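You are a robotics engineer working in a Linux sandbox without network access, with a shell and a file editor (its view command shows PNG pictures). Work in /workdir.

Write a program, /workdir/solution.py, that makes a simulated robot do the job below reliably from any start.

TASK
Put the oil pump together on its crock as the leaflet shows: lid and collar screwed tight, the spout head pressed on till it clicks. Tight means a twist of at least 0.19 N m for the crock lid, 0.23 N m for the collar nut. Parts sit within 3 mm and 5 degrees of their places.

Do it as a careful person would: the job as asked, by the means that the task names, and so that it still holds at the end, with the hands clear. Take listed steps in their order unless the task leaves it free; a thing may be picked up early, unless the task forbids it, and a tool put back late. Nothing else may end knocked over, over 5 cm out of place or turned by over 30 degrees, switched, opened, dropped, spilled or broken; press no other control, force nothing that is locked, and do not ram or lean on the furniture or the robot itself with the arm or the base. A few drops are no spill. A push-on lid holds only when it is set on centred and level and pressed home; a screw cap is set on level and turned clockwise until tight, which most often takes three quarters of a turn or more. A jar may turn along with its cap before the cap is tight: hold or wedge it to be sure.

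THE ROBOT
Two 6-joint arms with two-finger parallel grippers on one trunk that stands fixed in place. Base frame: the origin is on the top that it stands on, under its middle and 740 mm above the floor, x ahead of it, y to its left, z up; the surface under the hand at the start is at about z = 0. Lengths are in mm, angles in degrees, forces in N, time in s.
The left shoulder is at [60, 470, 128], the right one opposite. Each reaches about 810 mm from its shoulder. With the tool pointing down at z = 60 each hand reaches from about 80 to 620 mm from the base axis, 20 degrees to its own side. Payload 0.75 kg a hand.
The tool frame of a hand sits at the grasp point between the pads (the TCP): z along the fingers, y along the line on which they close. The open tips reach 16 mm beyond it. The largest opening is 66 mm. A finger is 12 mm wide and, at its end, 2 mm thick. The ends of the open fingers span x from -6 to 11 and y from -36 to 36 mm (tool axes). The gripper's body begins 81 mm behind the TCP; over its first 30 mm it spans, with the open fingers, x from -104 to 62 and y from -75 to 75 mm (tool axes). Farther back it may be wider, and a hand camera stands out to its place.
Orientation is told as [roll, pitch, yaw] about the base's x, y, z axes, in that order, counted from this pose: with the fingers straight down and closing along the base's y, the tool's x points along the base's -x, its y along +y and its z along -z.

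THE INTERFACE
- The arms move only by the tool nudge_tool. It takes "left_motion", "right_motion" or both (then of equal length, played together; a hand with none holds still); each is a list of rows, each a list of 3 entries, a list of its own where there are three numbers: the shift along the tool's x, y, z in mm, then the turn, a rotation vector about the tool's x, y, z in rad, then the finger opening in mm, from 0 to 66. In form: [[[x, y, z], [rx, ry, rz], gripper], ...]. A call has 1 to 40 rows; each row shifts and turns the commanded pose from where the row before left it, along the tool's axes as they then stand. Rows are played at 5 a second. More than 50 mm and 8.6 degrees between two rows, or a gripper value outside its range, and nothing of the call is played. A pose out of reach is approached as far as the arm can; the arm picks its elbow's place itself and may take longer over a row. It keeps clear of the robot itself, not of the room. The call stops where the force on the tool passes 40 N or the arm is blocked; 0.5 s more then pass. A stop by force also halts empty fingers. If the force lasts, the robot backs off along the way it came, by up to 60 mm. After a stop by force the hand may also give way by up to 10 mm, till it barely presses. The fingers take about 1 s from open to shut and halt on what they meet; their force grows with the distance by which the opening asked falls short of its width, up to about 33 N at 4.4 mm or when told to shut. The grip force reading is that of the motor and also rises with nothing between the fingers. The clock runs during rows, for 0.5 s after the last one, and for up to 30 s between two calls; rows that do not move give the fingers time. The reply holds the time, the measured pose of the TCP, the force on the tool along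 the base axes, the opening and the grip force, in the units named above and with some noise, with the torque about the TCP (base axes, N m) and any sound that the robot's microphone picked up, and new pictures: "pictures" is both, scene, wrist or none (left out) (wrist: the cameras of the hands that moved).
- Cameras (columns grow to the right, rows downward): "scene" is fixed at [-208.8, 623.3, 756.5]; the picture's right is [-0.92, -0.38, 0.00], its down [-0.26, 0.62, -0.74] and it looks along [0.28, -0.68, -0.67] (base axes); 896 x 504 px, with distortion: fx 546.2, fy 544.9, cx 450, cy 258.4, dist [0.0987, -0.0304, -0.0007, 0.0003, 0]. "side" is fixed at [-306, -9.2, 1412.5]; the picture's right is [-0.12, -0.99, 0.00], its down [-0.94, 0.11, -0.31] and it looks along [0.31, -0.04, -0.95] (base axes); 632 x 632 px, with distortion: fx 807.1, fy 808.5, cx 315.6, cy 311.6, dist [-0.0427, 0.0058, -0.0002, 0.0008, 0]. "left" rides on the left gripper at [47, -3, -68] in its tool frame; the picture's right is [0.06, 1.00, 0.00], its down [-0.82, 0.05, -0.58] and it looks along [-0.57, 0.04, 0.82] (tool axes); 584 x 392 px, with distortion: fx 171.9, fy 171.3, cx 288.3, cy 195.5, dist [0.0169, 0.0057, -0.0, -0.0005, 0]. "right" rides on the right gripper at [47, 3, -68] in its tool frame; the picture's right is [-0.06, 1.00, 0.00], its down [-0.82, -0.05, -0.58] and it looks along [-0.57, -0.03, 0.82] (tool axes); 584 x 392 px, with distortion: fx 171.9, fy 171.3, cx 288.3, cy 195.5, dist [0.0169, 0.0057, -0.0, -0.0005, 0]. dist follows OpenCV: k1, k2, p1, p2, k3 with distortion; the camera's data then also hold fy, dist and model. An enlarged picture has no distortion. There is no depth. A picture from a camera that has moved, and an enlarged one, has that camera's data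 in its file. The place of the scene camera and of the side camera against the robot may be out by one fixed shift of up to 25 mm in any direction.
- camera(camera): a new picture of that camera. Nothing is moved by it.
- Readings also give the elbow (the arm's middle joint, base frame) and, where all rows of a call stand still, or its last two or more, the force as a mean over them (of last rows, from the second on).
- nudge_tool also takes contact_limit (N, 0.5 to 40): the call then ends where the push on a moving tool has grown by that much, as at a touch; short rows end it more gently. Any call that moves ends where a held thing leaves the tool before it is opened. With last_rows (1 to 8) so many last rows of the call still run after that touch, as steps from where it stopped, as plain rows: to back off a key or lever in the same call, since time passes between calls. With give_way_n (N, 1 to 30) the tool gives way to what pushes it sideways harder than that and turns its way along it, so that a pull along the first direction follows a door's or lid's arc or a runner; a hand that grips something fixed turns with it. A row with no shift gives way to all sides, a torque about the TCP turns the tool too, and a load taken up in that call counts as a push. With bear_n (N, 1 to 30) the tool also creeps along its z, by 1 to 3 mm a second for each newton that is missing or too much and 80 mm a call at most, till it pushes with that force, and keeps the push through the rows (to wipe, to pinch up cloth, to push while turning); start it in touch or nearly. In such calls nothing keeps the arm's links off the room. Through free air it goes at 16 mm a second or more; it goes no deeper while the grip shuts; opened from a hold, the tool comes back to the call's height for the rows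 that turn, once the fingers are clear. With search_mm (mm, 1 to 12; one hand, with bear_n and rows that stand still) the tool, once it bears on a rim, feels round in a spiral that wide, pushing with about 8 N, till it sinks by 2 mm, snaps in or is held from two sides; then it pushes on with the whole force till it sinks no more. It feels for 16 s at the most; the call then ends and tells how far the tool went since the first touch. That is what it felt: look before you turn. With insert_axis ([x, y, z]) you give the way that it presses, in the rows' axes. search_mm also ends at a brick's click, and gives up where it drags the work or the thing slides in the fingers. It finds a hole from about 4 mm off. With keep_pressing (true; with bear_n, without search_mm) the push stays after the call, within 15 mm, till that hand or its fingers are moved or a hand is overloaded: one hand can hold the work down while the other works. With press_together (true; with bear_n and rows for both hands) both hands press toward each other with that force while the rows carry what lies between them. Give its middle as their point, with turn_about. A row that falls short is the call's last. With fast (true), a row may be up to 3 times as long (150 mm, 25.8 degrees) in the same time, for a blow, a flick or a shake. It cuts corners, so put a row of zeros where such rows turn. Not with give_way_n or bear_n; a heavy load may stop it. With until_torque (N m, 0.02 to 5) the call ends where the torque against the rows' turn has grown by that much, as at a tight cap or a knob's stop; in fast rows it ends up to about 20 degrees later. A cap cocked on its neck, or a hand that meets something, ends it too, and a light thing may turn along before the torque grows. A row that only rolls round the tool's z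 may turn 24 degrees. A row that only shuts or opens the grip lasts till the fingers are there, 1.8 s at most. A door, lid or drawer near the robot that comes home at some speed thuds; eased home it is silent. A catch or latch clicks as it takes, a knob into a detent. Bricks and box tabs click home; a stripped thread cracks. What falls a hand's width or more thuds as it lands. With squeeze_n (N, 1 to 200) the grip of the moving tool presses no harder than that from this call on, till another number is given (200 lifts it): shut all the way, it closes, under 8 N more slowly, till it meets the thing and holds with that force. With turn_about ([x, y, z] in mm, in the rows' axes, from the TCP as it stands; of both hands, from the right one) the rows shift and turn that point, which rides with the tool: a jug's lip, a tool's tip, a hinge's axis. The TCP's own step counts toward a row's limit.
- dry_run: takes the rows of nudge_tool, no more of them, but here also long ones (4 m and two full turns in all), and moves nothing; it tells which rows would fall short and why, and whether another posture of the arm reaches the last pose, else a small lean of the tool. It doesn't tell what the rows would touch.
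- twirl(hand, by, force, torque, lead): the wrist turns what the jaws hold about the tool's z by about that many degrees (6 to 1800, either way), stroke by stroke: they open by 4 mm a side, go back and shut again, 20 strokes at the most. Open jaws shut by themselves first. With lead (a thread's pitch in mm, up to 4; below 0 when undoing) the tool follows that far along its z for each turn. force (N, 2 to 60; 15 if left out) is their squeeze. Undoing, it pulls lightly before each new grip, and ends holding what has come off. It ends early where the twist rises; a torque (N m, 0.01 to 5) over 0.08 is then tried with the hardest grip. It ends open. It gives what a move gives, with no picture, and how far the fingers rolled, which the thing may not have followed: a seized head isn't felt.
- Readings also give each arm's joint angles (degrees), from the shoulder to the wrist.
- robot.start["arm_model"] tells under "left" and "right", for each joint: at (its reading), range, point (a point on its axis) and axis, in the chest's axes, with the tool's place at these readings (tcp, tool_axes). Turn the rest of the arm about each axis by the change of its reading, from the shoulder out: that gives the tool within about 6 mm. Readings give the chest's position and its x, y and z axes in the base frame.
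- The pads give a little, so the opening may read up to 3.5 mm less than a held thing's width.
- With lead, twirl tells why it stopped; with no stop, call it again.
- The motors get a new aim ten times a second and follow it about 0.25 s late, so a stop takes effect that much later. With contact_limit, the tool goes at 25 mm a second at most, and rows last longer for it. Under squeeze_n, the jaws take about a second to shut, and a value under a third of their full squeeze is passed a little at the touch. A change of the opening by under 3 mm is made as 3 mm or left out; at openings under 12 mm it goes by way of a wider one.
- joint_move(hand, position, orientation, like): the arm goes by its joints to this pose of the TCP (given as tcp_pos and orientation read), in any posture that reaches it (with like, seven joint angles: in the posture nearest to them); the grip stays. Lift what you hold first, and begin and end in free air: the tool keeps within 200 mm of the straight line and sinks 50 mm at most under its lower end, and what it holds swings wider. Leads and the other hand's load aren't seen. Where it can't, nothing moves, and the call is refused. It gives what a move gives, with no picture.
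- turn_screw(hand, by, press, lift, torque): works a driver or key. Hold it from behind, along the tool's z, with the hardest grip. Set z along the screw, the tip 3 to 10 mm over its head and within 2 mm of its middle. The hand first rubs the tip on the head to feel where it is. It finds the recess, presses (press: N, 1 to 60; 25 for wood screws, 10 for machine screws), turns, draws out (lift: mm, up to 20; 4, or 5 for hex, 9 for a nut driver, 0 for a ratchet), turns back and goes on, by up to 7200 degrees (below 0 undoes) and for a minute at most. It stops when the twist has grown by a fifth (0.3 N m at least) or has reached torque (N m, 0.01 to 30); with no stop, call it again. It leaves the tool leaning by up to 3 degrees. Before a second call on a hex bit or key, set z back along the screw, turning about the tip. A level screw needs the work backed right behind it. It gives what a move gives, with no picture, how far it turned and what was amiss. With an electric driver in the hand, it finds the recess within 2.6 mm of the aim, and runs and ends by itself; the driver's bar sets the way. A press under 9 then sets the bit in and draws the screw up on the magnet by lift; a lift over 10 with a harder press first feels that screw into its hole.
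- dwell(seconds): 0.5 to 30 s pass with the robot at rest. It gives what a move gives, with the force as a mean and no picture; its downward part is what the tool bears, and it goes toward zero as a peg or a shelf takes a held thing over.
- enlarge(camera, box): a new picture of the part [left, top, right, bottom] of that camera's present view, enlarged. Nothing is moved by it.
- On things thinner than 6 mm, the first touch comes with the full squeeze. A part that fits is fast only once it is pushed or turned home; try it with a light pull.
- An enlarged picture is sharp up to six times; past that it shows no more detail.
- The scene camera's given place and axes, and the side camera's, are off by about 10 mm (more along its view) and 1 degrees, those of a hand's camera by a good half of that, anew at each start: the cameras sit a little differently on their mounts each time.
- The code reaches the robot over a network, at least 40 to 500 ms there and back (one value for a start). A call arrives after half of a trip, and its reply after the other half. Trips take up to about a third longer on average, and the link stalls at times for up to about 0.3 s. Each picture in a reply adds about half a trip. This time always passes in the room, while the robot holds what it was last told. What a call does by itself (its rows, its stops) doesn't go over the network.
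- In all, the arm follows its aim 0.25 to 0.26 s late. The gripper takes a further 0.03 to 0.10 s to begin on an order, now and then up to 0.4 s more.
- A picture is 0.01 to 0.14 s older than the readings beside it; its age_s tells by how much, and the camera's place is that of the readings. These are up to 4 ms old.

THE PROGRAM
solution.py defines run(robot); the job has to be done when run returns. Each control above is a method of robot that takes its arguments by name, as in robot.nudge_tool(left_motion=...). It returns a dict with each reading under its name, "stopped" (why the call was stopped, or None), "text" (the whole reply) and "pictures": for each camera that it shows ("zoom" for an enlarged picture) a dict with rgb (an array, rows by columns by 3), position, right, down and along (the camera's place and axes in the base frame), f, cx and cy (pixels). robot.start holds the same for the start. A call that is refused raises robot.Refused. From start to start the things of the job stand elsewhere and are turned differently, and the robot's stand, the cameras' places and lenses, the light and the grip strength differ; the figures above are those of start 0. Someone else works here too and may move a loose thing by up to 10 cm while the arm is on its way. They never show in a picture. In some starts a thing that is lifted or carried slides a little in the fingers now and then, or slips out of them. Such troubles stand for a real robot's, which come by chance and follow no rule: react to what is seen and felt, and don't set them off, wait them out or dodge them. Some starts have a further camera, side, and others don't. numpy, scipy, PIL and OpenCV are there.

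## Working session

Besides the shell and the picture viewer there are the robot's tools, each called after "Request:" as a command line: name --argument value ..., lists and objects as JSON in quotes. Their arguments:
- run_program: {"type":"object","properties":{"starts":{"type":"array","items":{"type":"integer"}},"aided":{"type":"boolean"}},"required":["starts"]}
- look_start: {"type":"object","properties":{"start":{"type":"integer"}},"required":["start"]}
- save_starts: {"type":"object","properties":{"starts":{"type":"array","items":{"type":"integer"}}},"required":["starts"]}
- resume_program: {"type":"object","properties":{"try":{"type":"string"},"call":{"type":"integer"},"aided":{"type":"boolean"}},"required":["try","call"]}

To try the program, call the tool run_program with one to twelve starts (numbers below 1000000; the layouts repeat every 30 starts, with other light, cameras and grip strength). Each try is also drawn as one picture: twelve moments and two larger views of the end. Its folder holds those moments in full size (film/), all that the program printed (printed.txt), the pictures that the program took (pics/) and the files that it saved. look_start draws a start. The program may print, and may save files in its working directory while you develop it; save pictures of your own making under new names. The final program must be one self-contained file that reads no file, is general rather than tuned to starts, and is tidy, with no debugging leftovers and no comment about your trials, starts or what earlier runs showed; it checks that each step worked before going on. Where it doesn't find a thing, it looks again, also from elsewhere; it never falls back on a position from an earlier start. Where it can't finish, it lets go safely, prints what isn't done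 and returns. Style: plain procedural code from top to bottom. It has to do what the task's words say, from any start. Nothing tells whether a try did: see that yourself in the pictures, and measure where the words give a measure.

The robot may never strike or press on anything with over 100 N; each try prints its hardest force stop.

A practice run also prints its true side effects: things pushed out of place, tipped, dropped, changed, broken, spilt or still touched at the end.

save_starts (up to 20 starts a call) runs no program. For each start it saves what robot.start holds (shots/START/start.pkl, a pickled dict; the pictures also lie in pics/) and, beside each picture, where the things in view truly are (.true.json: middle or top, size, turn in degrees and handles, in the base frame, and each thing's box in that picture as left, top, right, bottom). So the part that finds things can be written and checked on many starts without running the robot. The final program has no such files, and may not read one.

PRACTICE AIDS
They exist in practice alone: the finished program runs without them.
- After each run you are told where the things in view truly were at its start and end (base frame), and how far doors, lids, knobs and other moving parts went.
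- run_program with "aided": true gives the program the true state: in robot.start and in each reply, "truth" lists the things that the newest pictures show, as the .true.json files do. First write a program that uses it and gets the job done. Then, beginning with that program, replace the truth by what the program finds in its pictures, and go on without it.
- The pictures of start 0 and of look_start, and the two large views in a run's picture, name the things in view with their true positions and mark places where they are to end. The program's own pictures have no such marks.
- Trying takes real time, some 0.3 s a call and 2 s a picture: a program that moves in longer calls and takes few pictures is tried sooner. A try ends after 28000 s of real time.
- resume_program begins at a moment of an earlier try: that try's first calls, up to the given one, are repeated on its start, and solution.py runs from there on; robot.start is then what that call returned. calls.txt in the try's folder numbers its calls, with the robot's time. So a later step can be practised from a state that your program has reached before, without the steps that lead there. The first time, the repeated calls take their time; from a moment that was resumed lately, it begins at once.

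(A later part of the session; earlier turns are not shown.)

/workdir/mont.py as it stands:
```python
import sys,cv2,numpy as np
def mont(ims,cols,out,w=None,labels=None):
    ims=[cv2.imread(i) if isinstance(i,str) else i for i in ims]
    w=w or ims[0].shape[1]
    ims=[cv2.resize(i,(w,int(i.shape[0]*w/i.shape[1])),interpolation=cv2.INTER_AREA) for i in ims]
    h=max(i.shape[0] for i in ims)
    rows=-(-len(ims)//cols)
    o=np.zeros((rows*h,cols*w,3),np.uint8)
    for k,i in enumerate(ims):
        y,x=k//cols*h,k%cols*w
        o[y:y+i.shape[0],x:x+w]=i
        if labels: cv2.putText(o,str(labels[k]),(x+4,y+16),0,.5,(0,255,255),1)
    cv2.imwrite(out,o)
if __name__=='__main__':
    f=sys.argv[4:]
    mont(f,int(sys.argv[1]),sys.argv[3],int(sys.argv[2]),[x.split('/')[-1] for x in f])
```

```bash
cd /workdir && cat src/e_move.py src/f_look.py
```

```text
# ---------------------------------------------------------------- moving the arms

FRICTION = np.array([0.08, 0.45, 0.14, 0.05, 0.06, 0.08])
RELUCTANCE = np.array([0.5, 1.0, 0.5, 0.5, 0.5, 0.1])
TOOL = np.eye(4)


class Mishap(Exception):
    """A step that did not work."""


def reading_for(arm, pose):
    """The joint readings at which the tool truly has this pose."""
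    return joints_for(arm, pose) - arm["offsets"]


def row(change, grip):
    return [change[:3, 3].tolist(), np.radians(turn_of(change[:3, :3])).tolist(), float(grip)]


def pause(arm, count):
    return [row(TOOL, arm["grip"])] * count


def rows_through(arm, goals, pace=35, swing=8):
    """Rows along straight lines through these true poses, turning the way that the joints allow."""
    rows, joints, here = [], arm["joints"], arm["read"]
    for goal in goals:
        final = reading_for(arm, goal)
        begin, end = here[:3, 3], arm_points(arm, final)[2][:3, 3]
        turns = [arm_points(arm, joints + share * (final - joints))[2][:3, :3] for share in np.linspace(0, 1, 17)]
        sweep = 16 * max(np.linalg.norm(turn_of(a.T @ b)) for a, b in zip(turns, turns[1:]))
        count = int(max(np.linalg.norm(end - begin) / pace, sweep / swing)) + 1
        for share in np.arange(1, count + 1) / count:
            pose = frame(begin + share * (end - begin), arm_points(arm, joints + share * (final - joints))[2][:3, :3])
            rows.append(row(inverse(here) @ pose, arm["grip"]))
            here = pose
        arm["lag"] = np.clip(arm["lag"] + final - joints, -FRICTION, FRICTION)
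        joints = final
    return rows


def play(world, rows, **options):
    """Plays rows for one hand or both, in as many calls as it takes; ends at the first stop."""
    count = max(map(len, rows.values()))
    rows = {hand: own + pause(world["arms"][hand], count - len(own)) for hand, own in rows.items()}
    for first in range(0, count, 40):
        reply = world["robot"].nudge_tool(pictures="none", **options,
                                          **{hand + "_motion": own[first:first + 40] for hand, own in rows.items()})
        for arm in world["arms"].values():
            note_readings(arm, reply)
            if arm["load"] and arm["width"] < arm["load"]["width"] / 2:
                name, arm["load"] = arm["load"]["name"], None
                raise Mishap(f"the {name} slipped out of the fingers")
        if reply["stopped"]:
            break
    return reply


def move(world, arm, *goals, pace=35):
    """Takes the tool through these poses; it comes to rest some millimetres off the last."""
    reply = play(world, {arm["name"]: rows_through(arm, goals, pace) + pause(arm, 1)})
    if reply["stopped"] or np.linalg.norm(miss(arm, goals[-1], TOOL)[3:]) > 30:
        raise Mishap(f"the {arm['name']} hand did not get where it was sent ({reply['stopped']})")


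def jog(world, arm, change):
    """Turns the joints by a little; each joint's aim is first taken through its band of friction."""
    change = change / max(1, np.abs(change).sum() / 6, np.abs(change[:3]).sum() / 2.5)
    lag = np.where(np.abs(change) > 0.04, np.sign(change) * FRICTION, 0.7 * arm["lag"])
    aim, before = change + lag - arm["lag"], arm["joints"]
    reply = play(world, {arm["name"]: [row(inverse(arm["read"]) @ arm_points(arm, before + aim)[2], arm["grip"])]
                         + pause(arm, 1)})
    moved = arm["joints"] - before
    arm["lag"] = np.where(np.abs(moved) > 0.15, np.sign(moved) * FRICTION, np.clip(lag + change - moved, -FRICTION, FRICTION))
    return reply


def miss(arm, goal, held, joints=None):
    """How far a frame that rides with the tool is from its goal: a turn and a shift, in the goal's axes."""
    return step_of(inverse(goal) @ true_tool(arm, joints) @ held)


def correction(arm, goal, held, along):
    """The small change of the joints that best takes a frame on the tool to its goal."""
    error, slack = miss(arm, goal, held), np.array([0.5, 0.5, 1.0, 0.15, 0.15, along / 2])
    slopes = np.array([miss(arm, goal, held, arm["joints"] + 0.01 * axis) - error for axis in np.eye(6)]).T * 100
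    scaled = np.vstack([slopes / slack[:, None], np.diag(RELUCTANCE)])
    return -np.linalg.lstsq(scaled, np.r_[error / slack, np.zeros(6)], rcond=None)[0]


def settle(world, arm, goal, held, across, along):
    """Creeps up on a goal until it is met within about so many mm across and along the goal's z."""
    for count in range(12):
        error = miss(arm, goal, held)
        if max(np.hypot(*error[3:5]) / across, abs(error[5]) / along, np.abs(error[:3]).max() / 1.5) < 1 + count / 10:
            return
        if jog(world, arm, correction(arm, goal, held, along))["stopped"]:
            break
    if np.linalg.norm(miss(arm, goal, held)[3:]) > 2 + 2 * along:
        raise Mishap(f"the {arm['name']} hand does not come to rest where it should")


def glide(world, arm, begin, end, held, stride):
    """Creeps along the line between two poses; where something is in the way, it eases off and gives False."""
    way = end[:3, 3] - begin[:3, 3]
    count = max(1, int(np.ceil(np.linalg.norm(way) / stride)))
    for left in np.arange(count)[::-1] / count:
        goal = shifted(end, -left * way)
        stopped = jog(world, arm, correction(arm, goal, held, 0.8))["stopped"]
        behind = (goal - true_tool(arm) @ held)[:3, 3] @ unit(way)
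        if stopped or (way[2] < 0 and behind > stride + 1):
            jog(world, arm, -correction(arm, goal, held, 0.8))
            return False
    return True


def rise(world, arm, height):
    """Lifts the tool straight up, with next to no drift."""
    glide(world, arm, true_tool(arm), shifted(true_tool(arm), height * UP), TOOL, 6)


def set_grip(world, arm, opening, squeeze=200):
    arm["grip"] = opening
    play(world, {arm["name"]: pause(arm, 3)}, squeeze_n=squeeze)


def ceiling(arm, tool):
    """The greatest height at which the arm reaches a tool pose that is moved straight up or down."""
    wrist = tool[:3, 3] - arm["links"][2] * tool[:3, 2] - arm["shoulder"]
    return tool[2, 3] - wrist[2] + np.sqrt(max((arm["links"][:2].sum() - 10) ** 2 - wrist[:2] @ wrist[:2], 0))


def travel(world, arm, goal):
    """Takes the hand and its load up, across above everything, and down to a pose."""
    tallest = max(around(name, pose)[:, 2].max() for name, pose in world["things"].items() if "drums" in SHAPES[name])
    hanging = np.linalg.norm(around(arm["load"]["name"], arm["load"]["held"]), axis=1).max() if arm["load"] else 20
    height = max(210, tallest + hanging + 30)
    corners = [shifted(pose, max(min(height, ceiling(arm, pose)) - pose[2, 3], 0) * UP) for pose in (true_tool(arm), goal)]
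    move(world, arm, *corners, goal, pace=25 if arm["load"] else 35)


def mirrored(arm, position, angles):
    """A pose that is given for the left hand, for either hand."""
    side = arm["side"]
    rotation = Rotation.from_euler("xyz", np.multiply(angles, [side, 1, side]), degrees=True).as_matrix()
    return frame(np.multiply(position, [1, side, 1]), rotation @ turn([0, 180, 0]))


def park(world, arm):
    """Takes a hand out of the other's way."""
    rest = mirrored(arm, (220, 320, 270), (0, 0, -45))
    if np.linalg.norm(miss(arm, rest, TOOL)[3:]) > 30:
        travel(world, arm, rest)


def outward(arm, point):
    """The yaw of the tool at this place when the wrist is not rolled."""
    return bearing(point - arm["shoulder"])


# ---------------------------------------------------------------- looking

SURVEY = [((260, 180, 300), (0, 0, -45)), ((190, 260, 290), (0, 0, 0)), ((250, 370, 300), (0, 0, -60)),
          ((170, 330, 270), (0, 0, -90)), ((120, 220, 260), (0, 0, -150)), ((40, 230, 300), (0, 0, -100)),
          ((60, 190, 310), (0, 0, -20)), ((160, 220, 250), (25, 0, -45)), ((170, 170, 250), (0, -20, 0)),
          ((170, 200, 250), (0, 0, -90)), ((170, 200, 250), (0, 20, -60))]
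WIDE = (120, 0, 464, 230)
SURE = 0.62


def look(world, arm, box):
    reply = world["robot"].enlarge(camera=arm["name"], box=[int(round(edge)) for edge in box])
    return make_view(reply["pictures"]["zoom"], arm)


def look_at(world, arm, points):
    """An enlarged picture from a hand's camera that holds these points of the room."""
    lens = arm["lens"]
    pixels = project(lens, carry(inverse(true_tool(arm) @ camera_on_tool(arm)), points))
    low, high = np.clip([pixels.min(0), pixels.max(0)], 0, lens["size"])
    size = lens["size"] * np.clip(((high - low) / lens["size"]).max(), 1 / 6, 1)
    corner = np.clip((low + high - size) / 2, 0, lens["size"] - size)
    return look(world, arm, np.r_[corner, corner + size])


def survey(world):
    """Takes both hands over their sides of the table; returns the pictures."""
    arms, views = world["arms"].values(), []
    for arm in arms:
        arm["grip"] = 66
    play(world, {arm["name"]: rows_through(arm, [mirrored(arm, (260, 200, 290), (0, 0, 0))]) for arm in arms})
    for position, angles in SURVEY:
        play(world, {arm["name"]: rows_through(arm, [mirrored(arm, position, angles)]) + pause(arm, 2) for arm in arms})
        views += [look(world, arm, WIDE) for arm in arms]
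    return views


def go_over(world, arm, point, height, roll=0, short=0):
    """Takes the open hand over a point, as near to that height as it reaches and short of it by so much."""
    park(world, world["arms"][OTHER[arm["name"]]])
    out = heading(outward(arm, point))
    distance = np.clip((point - arm["shoulder"]) @ out - short, 190, 525)
    tool = tool_down(arm["shoulder"] * [1, 1, 0] + distance * out + height * UP, bearing(out) + roll)
    arm["grip"] = 66
    travel(world, arm, shifted(tool, min(ceiling(arm, tool) - height, 0) * UP))


def look_around(world, arm, point):
    """Wide pictures of a place on the table from three sides."""
    views = []
    for roll, short in ((0, 90), (70, 50), (-70, 50)):
        go_over(world, arm, point, 290, roll, short)
        views.append(look(world, arm, WIDE))
    return views


def confirm(world, arm, name, pose):
    """Looks closely at where a thing is thought to be; notes its pose if it is there."""
    view = look_at(world, arm, around(name, pose, 15))
    poses = [pose] + ([pose @ end_for_end(name)] if name in ("barrel", "rod") and is_lying(pose) else [])
    score, pose = max((fit_resting(world, [view], name, pose, [8, 6, 4, 3, 2, 1, 0.7]) for pose in poses),
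                      key=lambda entry: entry[0])
    if score > SURE:
        world["things"][name] = pose
    return score > SURE


def arm_for(world, name, point):
    """The arm that works on a thing at this place."""
    usual = world["arms"]["right" if name in ON_GREEN else "left"]
    return usual if point[1] * usual["side"] > -130 else world["arms"][OTHER[usual["name"]]]


def guesses(world, name, near):
    """Poses that a thing may have, from ever wider searches."""
    if name in world["things"]:
        yield world["things"].pop(name)
    yield from search(world, look_around(world, arm_for(world, name, near), near), name, near, 180, {})[:3]
    for arm in world["arms"].values():
        park(world, arm)
    views = survey(world)
    for hand in sorted(SIDE, key=lambda hand: -SIDE[hand] * near[1]):
        yield from search(world, views_of(views, hand), name, np.array([200, 260 * SIDE[hand], 0]), 320, {})[:3]


def find(world, name):
    """Finds a loose thing; gives the arm whose hand is now over it."""
    near = world["last seen"][name]
    for pose in guesses(world, name, near):
        arm = arm_for(world, name, pose[:3, 3])
        go_over(world, arm, centre_of(name, pose), 210, short=20 if name == "crock" else 0)
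        if confirm(world, arm, name, pose):
            world["last seen"][name] = centre_of(name, world["things"][name])
            return arm
    raise Mishap(f"the {name} is nowhere to be seen")


def explore(world):
    """Calibrates the arms and makes a first map of the table."""
    views = survey(world)
    calibrate(world, views)
    balance_colours(world, views)
    things = world["things"]
    middle = (things["blue"][:3, 3] + things["green"][:3, 3]) / 2
    things["leaflet"] = search(world, views, "leaflet", middle + [170, 0, 0], 200, {})[0]
    for hand, names in (("left", ON_BLUE), ("right", ON_GREEN)):
        maps = {}
        for name in names:
            things[name] = search(world, views_of(views, hand), name, things[BOARD_OF[hand]][:3, 3], 260, maps)[0]
            world["last seen"][name] = centre_of(name, things[name])
    world["last seen"]["crock"] = middle
    find(world, "crock")
    world["stack"].append("crock")
```

```bash
cd /workdir && cat src/g_plan.py src/h_job.py; cat dev.py; cat solution.py
```

```text
# ---------------------------------------------------------------- planning

# How a part may be pinched: at which height of its axis, how far beyond the TCP, its width there and a price.
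PINCHES = {"lid": [(28.5, 8, 54, 0), (28.5, 11, 54, 3)], "collar": [(13, 8, 50.4, 0), (14, 11, 50.4, 3)],
           "barrel": [(116, 5, 40, 0), (94, 6, 31.2, 2), (82, 6, 31.2, 4)], "ball": [(9, 10, 18, 0), (9, 12, 18, 3)],
           "spring": [(44, 8, 23, 0), (44, 11, 23, 1), (46, 13, 23, 4)], "rod": [(82, 8, 12, 0), (82, 13, 12, 3)],
           "spout": [(24.5, 4, 44, 0), (24.5, 11, 44, 4)]}
BODY = np.array([(x, y, -81) for x in range(-44, 39, 20) for y in range(-75, 76, 25)]
                + [(x, y, z) for x in np.linspace(-104, 62, 8) for y in (-27, 27) for z in (-88, -169)]
                + [(62, y, -62) for y in (-21, 21)]
                + [50 * heading(degrees) + z * UP for degrees in range(0, 360, 45) for z in (-130, -220)])
HOPELESS = 200


def finger_points(opening):
    """Points on the edges of both fingers, in the tool's frame."""
    edges = np.vstack([FINGER[:4] + share * (FINGER[4:] - FINGER[:4]) for share in (0, 0.1, 0.2, 0.35, 0.5, 0.75, 1)])
    one = np.vstack([edges, (edges[::2] + edges[1::2]) / 2]) + [0, opening / 2, 0]
    return np.vstack([one, one * [1, -1, 1]])


def crowding(things, tools, points, wanted):
    """For each tool pose, a price for these points of the hand having less than the wanted room."""
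    points = np.einsum("nij,kj->nki", tools[:, :3, :3], points) + tools[:, None, :3, 3]
    gaps = [points[..., 2], off_robot(points, 12)] + [off_thing(points, name, pose) for name, pose in things.items()]
    lacking = np.maximum(1 - np.min(gaps, 2) / wanted, 0)
    return (10 * lacking ** 2 + HOPELESS * (lacking > 1)).sum(0)


def strain(arm, tool):
    """A price for the arm's posture at this pose of the tool."""
    joints = reading_for(arm, tool)
    spare = arm["links"][:2].sum() - np.linalg.norm(tool[:3, 3] - arm["links"][2] * tool[:3, 2] - arm["shoulder"])
    if spare < 4 or np.min([joints - arm["limits"][:, 0], arm["limits"][:, 1] - joints]) < 6:
        return HOPELESS
    return (joints[3] / 60) ** 2 + (joints[5] / 150) ** 2 + max(40 - joints[4], 0) ** 2 / 100 + max(25 - spare, 0) ** 2 / 100


def can_reach(world, arm, tool):
    """Asks the robot whether it would come down to this pose, with a little to spare beside its own base."""
    tool = shifted(tool, -4 * heading(outward(arm, tool[:3, 3])))
    rows = rows_through(dict(arm), [shifted(tool, (210 - tool[2, 3]) * UP), backed(tool, 55), tool], 150, 30)
    return arm["name"] + " hand would fall short" not in world["robot"].dry_run(**{arm["name"] + "_motion": rows})


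def backed(tool, distance):
    return tool @ frame(-distance * UP)


def beside(name, pose, held):
    """A pose of a held part from which the hand's camera sees past it to where it would be in this pose."""
    camera_side = unit((pose @ inverse(held))[:3, 0] * [1, 1, 0])
    return shifted(pose, 8 * UP - (SHAPES[name]["bounds"][0] + 12) * camera_side)


def plan_upright(world, arm, name, held, position, yaws):
    """The best of these yaws for holding a part upright at a position; gives a price and the part's pose."""
    poses = [frame(position, turn([0, 0, yaw])) for yaw in yaws]
    tools = np.array(poses) @ inverse(held)
    others = {other: pose for other, pose in world["things"].items() if other != name}
    prices = crowding(others, np.array([shifted(tool, -15 * UP) for tool in tools]), BODY, 20)
    prices += [strain(arm, tool) + strain(arm, beside(name, pose, held) @ inverse(held)) for tool, pose in zip(tools, poses)]
    return prices.min(), poses[prices.argmin()]


def plan_entry(world, arm, name, held):
    """How to hold a part just over the opening that it goes into; gives a price and the part's pose."""
    return plan_upright(world, arm, name, held, mouth_for(world, name) + HOVER * UP,
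                        [SPOUT_YAW] if name == "spout" else ALL_ROUND)


def free_spot(world, arm):
    """The roomiest place near the middle of the board on an arm's side."""
    name = BOARD_OF[arm["name"]]
    board = world["things"][name]
    spots = carry(board, [(x, y, BOARD_TOP) for x in range(-60, 61, 15) for y in range(-40, 41, 10)])
    room = [off_others(world, spots + 5 * UP, None)]
    room += [np.linalg.norm(spots - carry(board, [x, y, 0]), axis=1) + 30 for x, y, _, _ in SHAPES[name]["holders"]]
    return spots[np.min(room, 0).argmax()]


def grasp_options(world, name):
    """The ways to grasp a part, each with a price for how it suits the part and the room around it."""
    things, options = world["things"], []
    pose = things[name]
    ends = [TOOL, end_for_end(name)] if name == "spring" and is_lying(pose) else [TOOL]
    for height, depth, width, price in PINCHES[name]:
        ways = [(end, spin, lean) for end in ends for spin in ALL_ROUND for lean in range(-48, 73, 12)]
        grasps = [tool_down(height * UP, spin, lean) @ frame([-1 if name in TWIST else -3, 0, -depth]) for _, spin, lean in ways]
        tools = np.array([pose @ end @ grasp for (end, _, _), grasp in zip(ways, grasps)])
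        tilts = np.degrees(np.arccos(np.clip(-tools[:, 2, 2], -1, 1)))
        leans = np.array([lean for _, _, lean in ways])
        prices = price + (tilts / 30) ** 2 + (leans / np.where(leans > 0, 30, 20)) ** 2 + 10 * tools[:, 2, 1] ** 2
        prices += (4 if name in TWIST else 2) * (leans != 0)
        prices += crowding(things, tools, BODY, 20) + crowding(things, tools @ frame(-55 * UP), BODY, 20)
        prices += crowding({name: pose}, tools, finger_points(width + 2), 3)
        for gap, extra in ((12, 0), (6, 2)):
            opening = min(width + 2 * gap, 66)
            total = prices + extra + sum(crowding(things, tools @ frame(-back * UP), finger_points(opening), 6)
                                         for back in (0, 25))
            options += [{"price": total[k], "tool": tools[k], "held": inverse(grasps[k]), "end": ways[k][0],
                         "height": height, "width": width, "opening": opening} for k in np.nonzero(total < HOPELESS)[0]]
    return options


def plan_grasp(world, arm, name):
    """The best grasp that the arm can reach; one from which the part can't go straight to its place comes second."""
    options = grasp_options(world, name)
    for option in options:
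        option["price"] += strain(arm, option["tool"]) + strain(arm, backed(option["tool"], 55))
        option["price"] += 4 * sum(np.linalg.norm(step_of(inverse(tool) @ option["tool"])) < 25 for tool in world["tried"])
    options = sorted((option for option in options if option["price"] < HOPELESS), key=lambda option: option["price"])[:120]
    for option in options:
        direct = plan_entry(world, arm, name, option["held"])[0]
        detour = plan_upright(world, arm, name, option["held"], free_spot(world, arm) + 15 * UP, ALL_ROUND)[0] + 15
        option["direct"] = direct < detour
        option["price"] += min(direct, detour)
    for option in sorted(options, key=lambda option: option["price"])[:40]:
        if option["price"] < HOPELESS and can_reach(world, arm, option["tool"]):
            world["tried"].append(option["tool"])
            return option
    raise Mishap(f"there is no room to grasp the {name}")


# ---------------------------------------------------------------- handling the parts

def load_pose(arm):
    return true_tool(arm) @ arm["load"]["held"]


def take(world, arm, name, plan):
    """Grasps a part as planned and lifts it a little."""
    things, arm["grip"] = world["things"], plan["opening"]
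    travel(world, arm, backed(plan["tool"], 55))
    if not confirm(world, arm, name, things[name]):
        raise Mishap(f"the {name} is no longer where it was")
    pose = things[name] @ plan["end"]
    tool = pose @ inverse(plan["held"])
    if np.linalg.norm(step_of(inverse(plan["tool"]) @ tool)) > 12:
        raise Mishap(f"the {name} has moved")
    settle(world, arm, backed(tool, 40), TOOL, 3, 6)
    if not (glide(world, arm, backed(tool, 40), backed(tool, 8), TOOL, 6) and glide(world, arm, backed(tool, 8), tool, TOOL, 3)):
        raise Mishap(f"something is in the way of the fingers at the {name}")
    settle(world, arm, tool, TOOL, 1.0, 1.0)
    set_grip(world, arm, 0, SQUEEZE[name])
    if abs(arm["width"] + 1 - plan["width"]) > 3.5:
        set_grip(world, arm, plan["opening"])
        raise Mishap(f"the fingers did not close on the {name}")
    held = inverse(true_tool(arm)) @ pose
    held[1, 3] -= carry(held, plan["height"] * UP)[1]
    arm["load"] = {"name": name, "held": held, "width": plan["width"], "opening": plan["opening"], "home": pose}
    del things[name]
    rise(world, arm, 24)


def let_go(world, arm):
    """Opens the fingers and notes where the part was left."""
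    load, pose = arm["load"], load_pose(arm)
    world["things"][load["name"]], arm["load"] = pose, None
    set_grip(world, arm, load["opening"])
    return pose


def see_load(arm, view):
    """Finds how the held part sits in the fingers."""
    load, tool = arm["load"], true_tool(arm, view["joints"])
    pose = tool @ load["held"]
    deviations = [0.01] * 3 + [0.5, 0.1, 0.5] if load["name"] == "ball" else [1, 4, 2, 2, 0.5, 2]
    change, support = refit([view], [(load["name"], pose)], tool, deviations, [6, 4, 3, 2, 1, 0.5])
    load["held"] = inverse(tool) @ change @ pose
    return support


def put_down(world, arm, pose):
    """Sets the held part down in this pose and takes the hand away."""
    load = arm["load"]
    travel(world, arm, shifted(pose, 40 * UP) @ inverse(load["held"]))
    see_load(arm, look_at(world, arm, around(load["name"], load_pose(arm), 10)))
    settle(world, arm, shifted(pose, 30 * UP), load["held"], 2, 4)
    if glide(world, arm, shifted(pose, 30 * UP), shifted(pose, 6 * UP), load["held"], 6):
        glide(world, arm, shifted(pose, 6 * UP), shifted(pose, -4 * UP), load["held"], 2)
    world["last seen"][load["name"]] = let_go(world, arm)[:3, 3]
    rise(world, arm, 30)


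def fetch(world, name):
    """Gets a part into a hand in a way that suits its place, by way of the board if need be; gives the arm."""
    for _ in range(3):
        arm = find(world, name)
        plan = plan_grasp(world, arm, name)
        take(world, arm, name, plan)
        if plan["direct"]:
            return arm
        pose = plan_upright(world, arm, name, arm["load"]["held"], free_spot(world, arm) + 15 * UP, ALL_ROUND)[1]
        put_down(world, arm, shifted(pose, -15 * UP))
    raise Mishap(f"the {name} can't be held as its place needs")


# ---------------------------------------------------------------- building the pump

def mouth_for(world, name):
    """The middle of the top of what a part goes into or over."""
    return top_of(STEPS[name][1], world["things"][STEPS[name][1]])


def on_axis(world, height):
    """The point of the crock's axis at this height above its foot."""
    return world["things"]["crock"][:3, 3] + height * UP


def showing(world, but=None):
    """The things of the stack that can be seen, with their poses."""
    return [(name, world["things"][name]) for name in world["stack"] if name not in ("ball", "spring", but)]


def fit_stack(world, views, reaches, hiders=()):
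    """Moves the stack to where these views show it; tells whether they do."""
    change, support = refit(views, showing(world), world["things"]["crock"], [0.01] * 3 + [reaches[0]] * 2 + [2],
                            reaches, hiders)
    if support > 0.3:
        for name in world["stack"]:
            world["things"][name] = change @ world["things"][name]
    return support > 0.3


def see_stack(world, arm):
    """Looks at the stack with an empty hand and notes where it is; gives the picture."""
    top = max(top_of(*thing)[2] for thing in showing(world))
    go_over(world, arm, on_axis(world, 0), max(top + 55, 215), short=20)
    view = look_at(world, arm, np.vstack([around(*thing, 12) for thing in showing(world)]))
    if not fit_stack(world, [view], [12, 10, 8, 6, 4, 2, 1]):
        raise Mishap("the crock is not where it was")
    world["stack seen by"] = arm["name"]
    return view


def aim(world, arm, name):
    """Brings the held part just over its opening, by looking at both together; gives its pose there."""
    load, things, base = arm["load"], world["things"], STEPS[name][1]
    price, goal = plan_entry(world, arm, name, load["held"])
    if price > HOPELESS:
        raise Mishap(f"the {name} sits badly in the fingers")
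    travel(world, arm, shifted(beside(name, goal, load["held"]), 10 * UP) @ inverse(load["held"]))
    for first in (True, False, False, False):
        settle(world, arm, beside(name, goal, load["held"]) if first else goal, load["held"], 3 if first else 1, 3)
        view = look_at(world, arm, np.vstack([around(name, load_pose(arm), 6), around(*showing(world)[-1], 6)[12:]]))
        before = load["held"]
        support = see_load(arm, view)
        hiders = [(name, load_pose(arm))]
        if first and not fit_stack(world, [view], [5, 4, 3, 2, 1], hiders):
            raise Mishap("the crock is not where it was")
        if first or name in ON_GREEN:
            deviations = [1.5, 1.5, 0.01, 0.5, 0.5, 1] if base == "rod" else [0.01] * 3 + [1, 1, 0.5]
            things[base] = refit([view], [(base, things[base])], things[base], deviations, [3, 2, 1, 0.5],
                                 hiders + showing(world, base))[0] @ things[base]
        goal = frame(mouth_for(world, name) + HOVER * UP, goal[:3, :3])
        if not first and np.linalg.norm((load["held"] - before)[:3, 3]) < 1.5:
            break
    settle(world, arm, goal, load["held"], 0.5, 2)
    return goal


def lowest_pose(world, arm, name, goal):
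    """The lowest pose on the crock's axis to which a held part can go with the fingers clear of the stack."""
    fingers = np.vstack([finger_points(arm["load"]["width"]), finger_points(arm["load"]["opening"])])
    for height in range(STEPS[name][0] + 4, 220):
        pose = frame(on_axis(world, height), goal[:3, :3])
        points = carry(pose @ inverse(arm["load"]["held"]), fingers)
        if min(off_thing(points, *thing).min() for thing in showing(world)) > 4:
            break
    return pose


def insert(world, arm, name):
    """Lowers the held part into or over its opening as far as it goes; where it catches, aims anew."""
    for aside in ((0, 0), (0, 0), (1.2, 0), (-1.2, 0), (0, 1.2), (0, -1.2)):
        goal = shifted(aim(world, arm, name), [*aside, 0])
        lowest, held = lowest_pose(world, arm, name, goal), arm["load"]["held"]
        entered = shifted(goal, max(lowest[2, 3] - goal[2, 3], -HOVER - (28 if name == "collar" else 8)) * UP)
        if glide(world, arm, goal, entered, held, 2.5) and entered[2, 3] > lowest[2, 3] + 1:
            glide(world, arm, entered, lowest, held, 3 if name in TWIST else 5)
        if mouth_for(world, name)[2] - load_pose(arm)[2, 3] > STEPS[name][2]:
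            return
        print(f"The {name} caught on its way in; aiming again.")
        rise(world, arm, goal[2, 3] + 8 - load_pose(arm)[2, 3])
    raise Mishap(f"the {name} does not go in")


def regrip(world, arm, name, position):
    """Takes a screw part anew from straight above, with the wrist wound back for a full stroke."""
    height, depth, width, _ = PINCHES[name][0]
    tool = tool_down(position + (height + depth) * UP, outward(arm, position) + 160)
    clear = 6 + angle(true_tool(arm)[:3, 2], -UP)
    set_grip(world, arm, 66)
    rise(world, arm, clear)
    move(world, arm, frame(true_tool(arm)[:3, 3], tool[:3, :3]))
    settle(world, arm, backed(tool, clear), TOOL, 1.5, 3)
    glide(world, arm, backed(tool, clear), tool, TOOL, 3)
    settle(world, arm, tool, TOOL, 0.6, 1.2)
    set_grip(world, arm, 0, SQUEEZE[name])
    if abs(arm["width"] + 1 - width) > 3.5:
        raise Mishap(f"the fingers did not close on the {name}")


def screw(world, arm, degrees, **options):
    """Rolls the hand clockwise while it presses down; gives the twist against it and whether it was stopped."""
    count = int(np.ceil(degrees / 4))
    rows = [row(step([0, 0, degrees / count, 0, 0, 0]), 0)] * count
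    reply = play(world, {arm["name"]: rows + pause(arm, 1)}, **options)
    return -np.array(reply[arm["name"] + "_torque"]) @ true_tool(arm)[:3, 2], reply["stopped"]


def stroke_left(arm):
    return 168 + arm["side"] * arm["joints"][5]


def tighten(world, arm, wanted):
    """Turns on in small steps, bearing down hard enough to keep the crock still; tells whether the twist came."""
    twists = [0.0]
    while len(twists) < 16 and stroke_left(arm) > 3:
        twists.append(screw(world, arm, np.clip((wanted - twists[-1]) / 0.07, 1.5, 4), bear_n=16)[0])
        if twists[-1] >= wanted:
            return True
        if len(twists) > 5 and twists[-1] < twists[-5] + 0.03:
            break
    return False


def screw_on(world, arm, name):
    """Screws the part that has been set on its thread until it is tight."""
    height, depth, _, _ = PINCHES[name][0]
    position, drags = let_go(world, arm)[:3, 3], [0.06]
    for _ in range(7):
        regrip(world, arm, name, position)
        tight = False
        while not tight and stroke_left(arm) > 20:
            twist, stopped = screw(world, arm, min(stroke_left(arm) - 12, 156), bear_n=5, until_torque=0.1)
            if stopped:
                tight = tighten(world, arm, np.clip(np.median(drags), 0.03, 0.12) + max(TWIST.values()) + 0.07)
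            else:
                drags.append(twist)
        position = carry(true_tool(arm), (height + depth) * UP)
        if tight:
            set_grip(world, arm, 66)
            return
    raise Mishap(f"the {name} does not get tight")


def press_on(world, arm):
    raise Mishap("not written")


def is_in_place(world, arm, name):
    """Looks whether a part sits where it should, and if so adds it to the stack."""
    pose = frame(on_axis(world, STEPS[name][0]), turn([0, 0, SPOUT_YAW]))
    world["things"][name] = pose
    world["stack"].append(name)
    view = see_stack(world, arm)
    if name in ("ball", "spring"):
        return True
    pose = world["things"][name]
    change, support = refit([view], [(name, pose)], pose, [2, 2, 2, 1, 1, 4], [4, 3, 2, 1, 0.5], showing(world, name))
    error = step_of(inverse(pose) @ change @ pose)
    return support > 0.3


def mount(world, name):
    """Does one step of the leaflet."""
    arm = arm_for(world, name, world["last seen"][name])
    if world["stack seen by"] != arm["name"]:
        see_stack(world, arm)
    arm = fetch(world, name)
    insert(world, arm, name)
    if name in TWIST:
        screw_on(world, arm, name)
    elif name == "spout":
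        press_on(world, arm)
    else:
        let_go(world, arm)
    rise(world, arm, 30)
    if not is_in_place(world, arm, name):
        raise Mishap(f"the {name} is not in its place")


def new_world(robot):
    return {"robot": robot, "arms": {hand: make_arm(robot.start, hand) for hand in SIDE}, "things": {}, "last seen": {},
            "stack": [], "stack seen by": "left", "tried": []}
import sys,pickle,time,os,traceback
sys.path.insert(0,'/workdir')
import lib
from lib import *
from mont import mont
np.set_printoptions(suppress=True,linewidth=220,precision=1,legacy='1.25')
NAMES={'crock lid':'lid','collar nut':'collar','spout head':'spout','pump barrel':'barrel','valve ball':'ball','pump spring':'spring','piston rod':'rod','stoneware crock':'crock','blue drying board':'blue','green drying board':'green'}
LOG=open('trace.txt','w') if '/runs/' in os.getcwd() else sys.stdout
N=[0]
def log(*a): print('[%d]'%N[0],*a,file=LOG,flush=True)
def short(r): return ' | '.join(l for l in r['text'].split('\n') if not l.startswith(('left_','right_','chest','clock','truth')))[:400]
class Spy:
    def __init__(s,robot):
        s.robot=robot; s.start=robot.start; s.Refused=robot.Refused; s.T={}; s.eat(robot.start); s.scene=(robot.start.get('pictures') or {}).get('scene'); s.seen=set()
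    def eat(s,r):
        for t in r.get('truth',[]) or []: s.T[NAMES.get(t['name'],t['name'])]=t
    def __getattr__(s,n):
        f=getattr(s.robot,n)
        def g(**k):
            r=f(**k); N[0]+=1; s.eat(r); s.last=r
            if n=='nudge_tool':
                t=short(r)
                if r['stopped'] or any(x in t for x in('ound','short','reach','clear')): log('   !!',r['stopped'],t)
            return r
        return g
def keep(world,name):
    spy=world['robot']; pickle.dump(({k:v for k,v in world.items() if k!='robot'},spy.T,spy.scene,N[0]),open(name+'.pkl','wb')); log('KEPT',name)
def again(robot,path):
    w,T,scene,N[0]=pickle.load(open(path,'rb')); spy=Spy(robot); spy.T={**T,**spy.T}; spy.scene=scene; w['robot']=spy
    if 'left_tcp_pos' in robot.start:
        for a in w['arms'].values(): note_readings(a,robot.start)
    return w
def draw(v,items,gamma=.7):
    im=(255*(np.clip(np.exp(v['log'])-15,0,255)/255)**gamma).astype(np.uint8)[...,::-1].copy()
    for n,pose in items:
        A=inverse(eye_pose(v))@pose; eye=inverse(A)[:3,3]
        P=outline(SHAPES[n],eye,max(.5,7*np.linalg.norm(eye)/v['focal'][0]))[0]; L=carry(A,P)
        for u in project(v,L[L[:,2]>10]):
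            if np.abs(u).max()<5000: cv2.circle(im,tuple(np.round(u*16).astype(int)),12,(255,0,255),-1,cv2.LINE_AA,4)
    return im
def peek(w,at,z=4):
    spy=w['robot']; v=make_view(spy.scene); u=project(v,carry(inverse(v['given']),np.array(at,float))); W,H=896/z,504/z
    x,y=np.clip(u[0]-W/2,0,896-W),np.clip(u[1]-H/2,0,504-H)
    r=spy.enlarge(camera='scene',box=[int(x),int(y),int(x+W),int(y+H)]); os.makedirs('s',exist_ok=True); cv2.imwrite('s/%04d.jpg'%N[0],r['pictures']['zoom']['rgb'][...,::-1])
def tr(w,*names):
    for n in names:
        t=w['robot'].T.get(n)
        if t: log('  truth',n,t['centre'],'yaw',t['yaw'],'tilt',t['tilt'],t['foot_top_z'],{k:v for k,v in t.items() if k not in('name','centre','yaw','tilt','foot_top_z','size','box')})
def hook(name):
    def deco(f):
        old=getattr(lib,name); new=lambda *a,**k:f(old,*a,**k); setattr(lib,name,new); globals()[name]=new
    return deco
def hooks():
    os.makedirs('s',exist_ok=True); os.makedirs('views',exist_ok=True)
    @hook('look')
    def _(old,w,arm,box):
        v=old(w,arm,box); v['n']=N[0]; v['items']={}
        pickle.dump((dict(v,log=None,maps={}),np.round(np.exp(v['log'])-15).astype(np.uint8),dict(w['things']),list(w['stack'])),open('views/%04d.pkl'%N[0],'wb')); return v
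    @hook('refit')
    def _(old,views,parts,about,dev,reaches,hiders=()):
        c,s=old(views,parts,about,dev,reaches,hiders)
        if len(views)==1:
            v=views[0]; v['items'].update({n:c@p for n,p in parts}); im=draw(v,v['items'].items()); cv2.putText(im,str(v['n']),(4,16),0,.5,(0,0,255),1); cv2.imwrite('s/%04d.jpg'%v['n'],im)
            log('  fit','+'.join(n for n,p in parts),step_of(inverse(about)@c@about),'%.2f'%s,'at',(c@parts[-1][1])[:3,3])
        return c,s
    @hook('fit_resting')
    def _(old,w,views,name,pose,reaches):
        s,p=old(w,views,name,pose,reaches)
        if len(views)<=3: log('  score',name,len(views),'%.2f'%s,p[:3,3],'tilt %.0f'%angle(p[:3,2],UP))
        return s,p
    @hook('plan_grasp')
    def _(old,w,arm,name):
        t=time.process_time(); o=old(w,arm,name); log('plan',name,'price %.1f'%o['price'],'direct',o['direct'],'lean %.0f'%angle(o['held'][:3,2],-UP),'tilt %.0f'%angle(o['tool'][:3,2],-UP),o['height'],o['opening'],reading_for(arm,o['tool']),'%.1fs'%(time.process_time()-t)); return o
    J=[]
    @hook('jog')
    def _(old,w,arm,change):
        r=old(w,arm,change); J.append((true_tool(arm),arm['force'].copy())); return r
    @hook('settle')
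    def _(old,w,arm,goal,held,across,along):
        J.clear(); m=miss(arm,goal,held)
        try: old(w,arm,goal,held,across,along)
        finally: log('  settle',len(J),m[3:],'->',miss(arm,goal,held))
    @hook('glide')
    def _(old,w,arm,begin,end,held,stride):
        J.clear(); ok=old(w,arm,begin,end,held,stride); way=end[:3,3]-begin[:3,3]; n=max(1,int(np.ceil(np.linalg.norm(way)/stride))); lag=[];lat=[]
        for k,(T,F) in enumerate(J[:n]):
            d=begin[:3,3]+way*(k+1)/n-(T@held)[:3,3]; lag.append(d@unit(way)); lat.append(np.linalg.norm(d-lag[-1]*unit(way)))
        log('  glide',ok,'%.0f->%.0f now %.1f'%(begin[2,3],end[2,3],(true_tool(arm)@held)[2,3]),'lag',np.array(lag),'lat %.1f'%max(lat),'Fz',[int(F[2]) for T,F in J]); return ok
    @hook('set_grip')
    def _(old,w,arm,opening,*a):
        old(w,arm,opening,*a); log('  grip',opening,'->',arm['width'],w['robot'].last[arm['name']+'_grasp_force'])
    @hook('screw')
    def _(old,w,arm,deg,**k):
        j=arm['joints'][5]; t,s=old(w,arm,deg,**k); log('  screw %.1f did %.1f twist %.2f'%(deg,j-arm['joints'][5],t),true_tool(arm)[:3,3],'F',arm['force']); return t,s
    @hook('mount')
    def _(old,w,name):
        keep(w,'w_%s_%d'%(name,N[0])); log('=====',name); old(w,name); tr(w,name,'crock')
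import sys; sys.path.insert(0,'/workdir')
import dev, lib
from dev import *
def run(robot):
    hooks(); w=again(robot,'/workdir/runs/023_start0/w_spout_507.pkl'); L=w['arms']['left']
    try:
        lib.move(w,L,tool_down(on_axis(w,245)+[40,20,0],-76))
        for d,n in ((-2.5,14),(2.5,8),(-2.5,6)):
            for i in range(n):
                q=L['joints']; p=L['read'][:3,3]; r=play(w,{'left':[row(frame([0,0,-d]),66)]+pause(L,1)})
                log(d,L['read'][:3,3]-p,np.round((L['joints']-q)*100).astype(int),L['force'])
        arm=lib.fetch(w,'spout'); goal=lib.aim(w,arm,'spout'); H=arm['load']['held']; keep(w,'w_aimed')
        lib.glide(w,arm,goal,shifted(goal,[0,0,-22]),H,2.5); peek(w,on_axis(w,190),5); tr(w,'rod','spout'); log(load_pose(arm)[:3,3]); keep(w,'w_on')
        for b in (6,10,14,18,22,26,30):
            r=play(w,{'left':pause(arm,10)},bear_n=b); log('bear',b,load_pose(arm)[:3,3],arm['force'],short(r))
            peek(w,on_axis(w,190),5); tr(w,'rod','spout')
            if 'click' in r['text']: break
        tr(w,'crock')
    except Exception: log(traceback.format_exc()); print(traceback.format_exc()[-600:])
```

```bash
cd /workdir && cat runs/024_start0/trace.txt | cut -c1-330 | tail -75
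```

```text
[511] -2.5 [ 0.5 -0.9 -5.1] [ -1  -9 120   0 -91   3] [  4.8 -14.2   7.9]
[512] -2.5 [ 0.1 -0.5 -4.7] [  2  -5 104  -1 -69   4] [  6.7 -18.3   8.4]
[513] -2.5 [ 0.  -0.2 -4.4] [  2 -11 108  -1 -67  -6] [  7.3 -21.4   7.7]
[514] -2.5 [ 0.3 -0.9 -5.1] [  1   1 101   0 -82   4] [  8.4 -23.8   8.4]
[515] -2.5 [-0.3  0.3 -2.5] [  2 -44 126   1 -83  -4] [  8.8 -24.3   8.4]
[516] -2.5 [ 0.3 -0.2 -3. ] [ -2  -8  74   0 -56   0] [  8.3 -23.8   8. ]
[517] -2.5 [ 0.  -0.4 -1.3] [  1 -24  68   2 -64   5] [  7.5 -22.3   8. ]
[518] -2.5 [-0.1  0.7 -3.4] [ -1 -32 122  -1 -71   2] [  7.5 -24.1   7.7]
[519] -2.5 [ 0.1 -0.3 -2. ] [  0 -19  72   2 -64  -7] [  7.1 -21.2   5.7]
[520] -2.5 [-0.1  0.  -2.1] [  1 -18  73   1 -54   4] [  8.6 -23.7   7.4]
[521] -2.5 [ 0.2 -0.1 -3. ] [ -2 -17  89   1 -71   2] [  8.1 -22.5   7.2]
[522] -2.5 [ 0.  -0.1 -2.4] [  0 -14  71   1 -57   3] [  8.6 -22.    6.2]
[523] 2.5 [-0.2  0.5  0.4] [ 1 -3 -2 -1 15  0] [ 1.9 -5.8 -1.9]
[524] 2.5 [-0.5  1.   5. ] [  1 -11 -79   0  80   8] [ 1.4 -3.1 -2.8]
[525] 2.5 [0.  0.3 2.7] [ -1   0 -53   0  43  -3] [-1.9  4.3 -5.6]
[526] 2.5 [-0.2  0.4  4.9] [   0    3 -101    1   78   -3] [-2.1  5.7 -6.2]
[527] 2.5 [0.1 0.3 6.2] [  -3    1 -125    2   84    3] [-4.  11.1 -6.8]
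[528] 2.5 [-0.3  0.2  4.3] [  2  -3 -79   2  53   0] [-4.8 14.4 -8.4]
[529] 2.5 [-0.2  0.7  3.4] [  0  11 -87  -1  76  -4] [-4.4 15.6 -8.5]
[530] 2.5 [-0.4  0.4  2.9] [  2 -10 -40   1  31  11] [-5.4 16.6 -8.2]
[531] -2.5 [ 0.  -0.4  0. ] [ 1  1 -2  1 -9  2] [-2.2  5.  -1. ]
[532] -2.5 [ 0.7 -1.3 -4.3] [  1   3  82  -9 -86  -7] [ 2.7 -7.2  5.6]
[533] -2.5 [-0.1 -0.2 -4.8] [ -1   6  85   8 -50   3] [  4.4 -11.4   7. ]
[534] -2.5 [ 0.3 -0.1 -4.2] [ -2 -10 101   0 -71  -9] [  5.2 -14.1   7.4]
[535] -2.5 [ 0.2 -0.5 -2.9] [  0   4  50   0 -44   2] [  3.5 -13.3   5.2]
[536] -2.5 [ 0.3 -0.6 -3.6] [ -1  -8  85   1 -77   3] [  6.  -16.8   6.8]
[538]   fit spout [-3.8  0.1 -0.1 -0.1 -3.  -0.1] 0.86 at [ 53.  277.1   8. ]
[538]   score spout 1 1.25 [ 53.  277.1   8. ] tilt 4
[539] plan spout price 8.0 direct True lean 12 tilt 10 24.5 66 [ 84.5 -13.1 145.2   6.7  54.4  30.7] 2.1s
[541]   fit spout [ 3.1 -0.2 -0.4 -0.4  1.2  1.5] 0.89 at [ 52.6 279.2   9.5]
[541]   score spout 1 1.24 [ 52.6 279.2   9.5] tilt 1
[543]   settle 2 [ -0.1   0.7 -15.7] -> [ 0.5 -0.3  0.  -0.   0.4 -2.2]
[549]   glide True 76->45 now 45.1 lag [ 0.9  0.4 -0.5  0.4  0.4  0. ] lat 0.9 Fz [5, 5, 3, 4, 4, 4]
[552]   glide True 45->37 now 37.6 lag [-0.1 -0.3  0.6] lat 1.1 Fz [4, 2, 5]
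[553]   settle 1 [-1.1  0.  -0.6] -> [ 0.1 -0.1 -0.3  0.1  0.1 -0.4]
[554]   grip 0 -> 42.2 33.5
[558]   glide True 38->62 now 62.6 lag [ 2.1  0.9  0.  -0.5] lat 2.1 Fz [-8, -9, -9, -9]
[560]   settle 1 [0.8 4.1 3. ] -> [-1.1 -0.5 -0.3 -0.5  1.6  1.8]
[561]   fit spout [ -3.8 -11.1  -2.5   2.3  -0.3  -0.5] 0.74 at [221.    0.7 219.2]
[561]   fit crock+lid+barrel+rod+collar [ 0.   0.   0.  -0.   1.3 -0.6] 0.71 at [192.7 -21.9 132.5]
[561]   fit rod [-0.3  0.2 -0.  -0.1  0.   0.3] 0.81 at [192.3 -22.4 106. ]
[569]   settle 8 [-28.3 -23.1  11.1] -> [-1.3 -0.3 -1.4 -0.5  0.   1.1]
[570]   fit spout [ 2.1 -2.7  1.   0.1  0.1 -0. ] 0.84 at [195.1 -23.  209. ]
[573]   settle 3 [-2.1  0.1  1. ] -> [ 0.1 -0.1  0.   0.9  0.3 -0.3]
[574]   fit spout [ 1.4 -1.1  0.9 -0.   0.   0. ] 0.83 at [193.2 -23.  207.3]
[576]   settle 2 [-0.   0.6 -0.4] -> [ 0.1  0.3  0.4  0.5 -0.2  1.6]
[576] KEPT w_aimed
[586]   glide False 208->186 now 190.6 lag [-1.   0.5  2.3 -1.4  1.   2.5  1.8  2.6  4.6] lat 1.3 Fz [0, 3, 3, 7, 4, 8, 9, 11, 17, 7]
[587]   truth rod [188.0, -22.0, 152.0] yaw -149.0 tilt 0 [104.0, 199.0] {}
[587]   truth spout [159.0, -22.0, 206.0] yaw -90.0 tilt 1 [189.0, 224.0] {}
[587] [192.3 -23.4 190.6]
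[587] KEPT w_on
[588] bear 6 [192.6 -24.1 190.5] [ 1.7 -3.5 11.5] left joints allow a turn about the tool's z of: [270.0, -70.0]
[589]   truth rod [188.0, -22.0, 152.0] yaw -149.0 tilt 0 [104.0, 199.0] {}
[589]   truth spout [159.0, -22.0, 206.0] yaw -90.0 tilt 1 [189.0, 224.0] {}
[590] bear 10 [192.5 -24.4 190.5] [ 4.3 -4.1 16.6] left joints allow a turn about the tool's z of: [270.0, -70.0]
[591]   truth rod [188.0, -22.0, 152.0] yaw -149.0 tilt 0 [104.0, 199.0] {}
[591]   truth spout [159.0, -22.0, 206.0] yaw -90.0 tilt 1 [189.0, 223.0] {}
[592] bear 14 [192.5 -24.7 186.3] [ 2.  -0.6 15. ] left joints allow a turn about the tool's z of: [270.0, -70.0] | heard: snap
[593]   truth rod [188.0, -22.0, 152.0] yaw -148.0 tilt 1 [104.0, 199.0] {}
[593]   truth spout [159.0, -23.0, 202.0] yaw -90.0 tilt 0 [185.0, 219.0] {}
[594] bear 18 [192.1 -26.8 186.3] [ 4.   0.7 24.1] left joints allow a turn about the tool's z of: [270.0, -70.0]
[595]   truth rod [188.0, -23.0, 152.0] yaw -148.0 tilt 2 [104.0, 200.0] {}
[595]   truth spout [158.0, -25.0, 201.0] yaw -89.0 tilt 1 [184.0, 219.0] {}
[596] bear 22 [191.7 -28.7 186.6] [ 4.9  0.2 30.2] left joints allow a turn about the tool's z of: [270.0, -70.0]
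[597]   truth rod [188.0, -24.0, 152.0] yaw -148.0 tilt 2 [104.0, 200.0] {}
[597]   truth spout [158.0, -27.0, 201.0] yaw -88.0 tilt 3 [182.0, 220.0] {}
[598] bear 26 [191.2 -32.  186.8] [ 4.6  0.2 33.5] left joints allow a turn about the tool's z of: [270.0, -70.0]
[599]   truth rod [189.0, -26.0, 153.0] yaw -148.0 tilt 3 [105.0, 201.0] {}
[599]   truth spout [158.0, -30.0, 200.0] yaw -88.0 tilt 5 [179.0, 221.0] {}
[600]    !! stopped in row 10 (left hand): the force on the tool passed its limit at 40 N (the readings are from after the stop); the commanded pose is now the measured one left joints allow a turn about the tool's z of: [270.0, -70.0] | stops so far: 1, the hardest at 40 N | stopped in row 10 (left hand): the force on the tool 
[600] bear 30 [191.3 -34.4 187.4] [ 1.6 -0.4  3.8] left joints allow a turn about the tool's z of: [270.0, -70.0] | stops so far: 1, the hardest at 40 N | stopped in row 10 (left hand): the force on the tool passed its limit at 40 N (the readings are from after the stop); the commanded pose is now the measured one
[601]   truth rod [189.0, -28.0, 153.0] yaw -148.0 tilt 3 [105.0, 202.0] {}
[601]   truth spout [158.0, -32.0, 200.0] yaw -87.0 tilt 6 [178.0, 223.0] {}
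[601]   truth crock [190.0, -24.0, 55.0] yaw -94.0 tilt 2 [0.0, 111.0] {}
```

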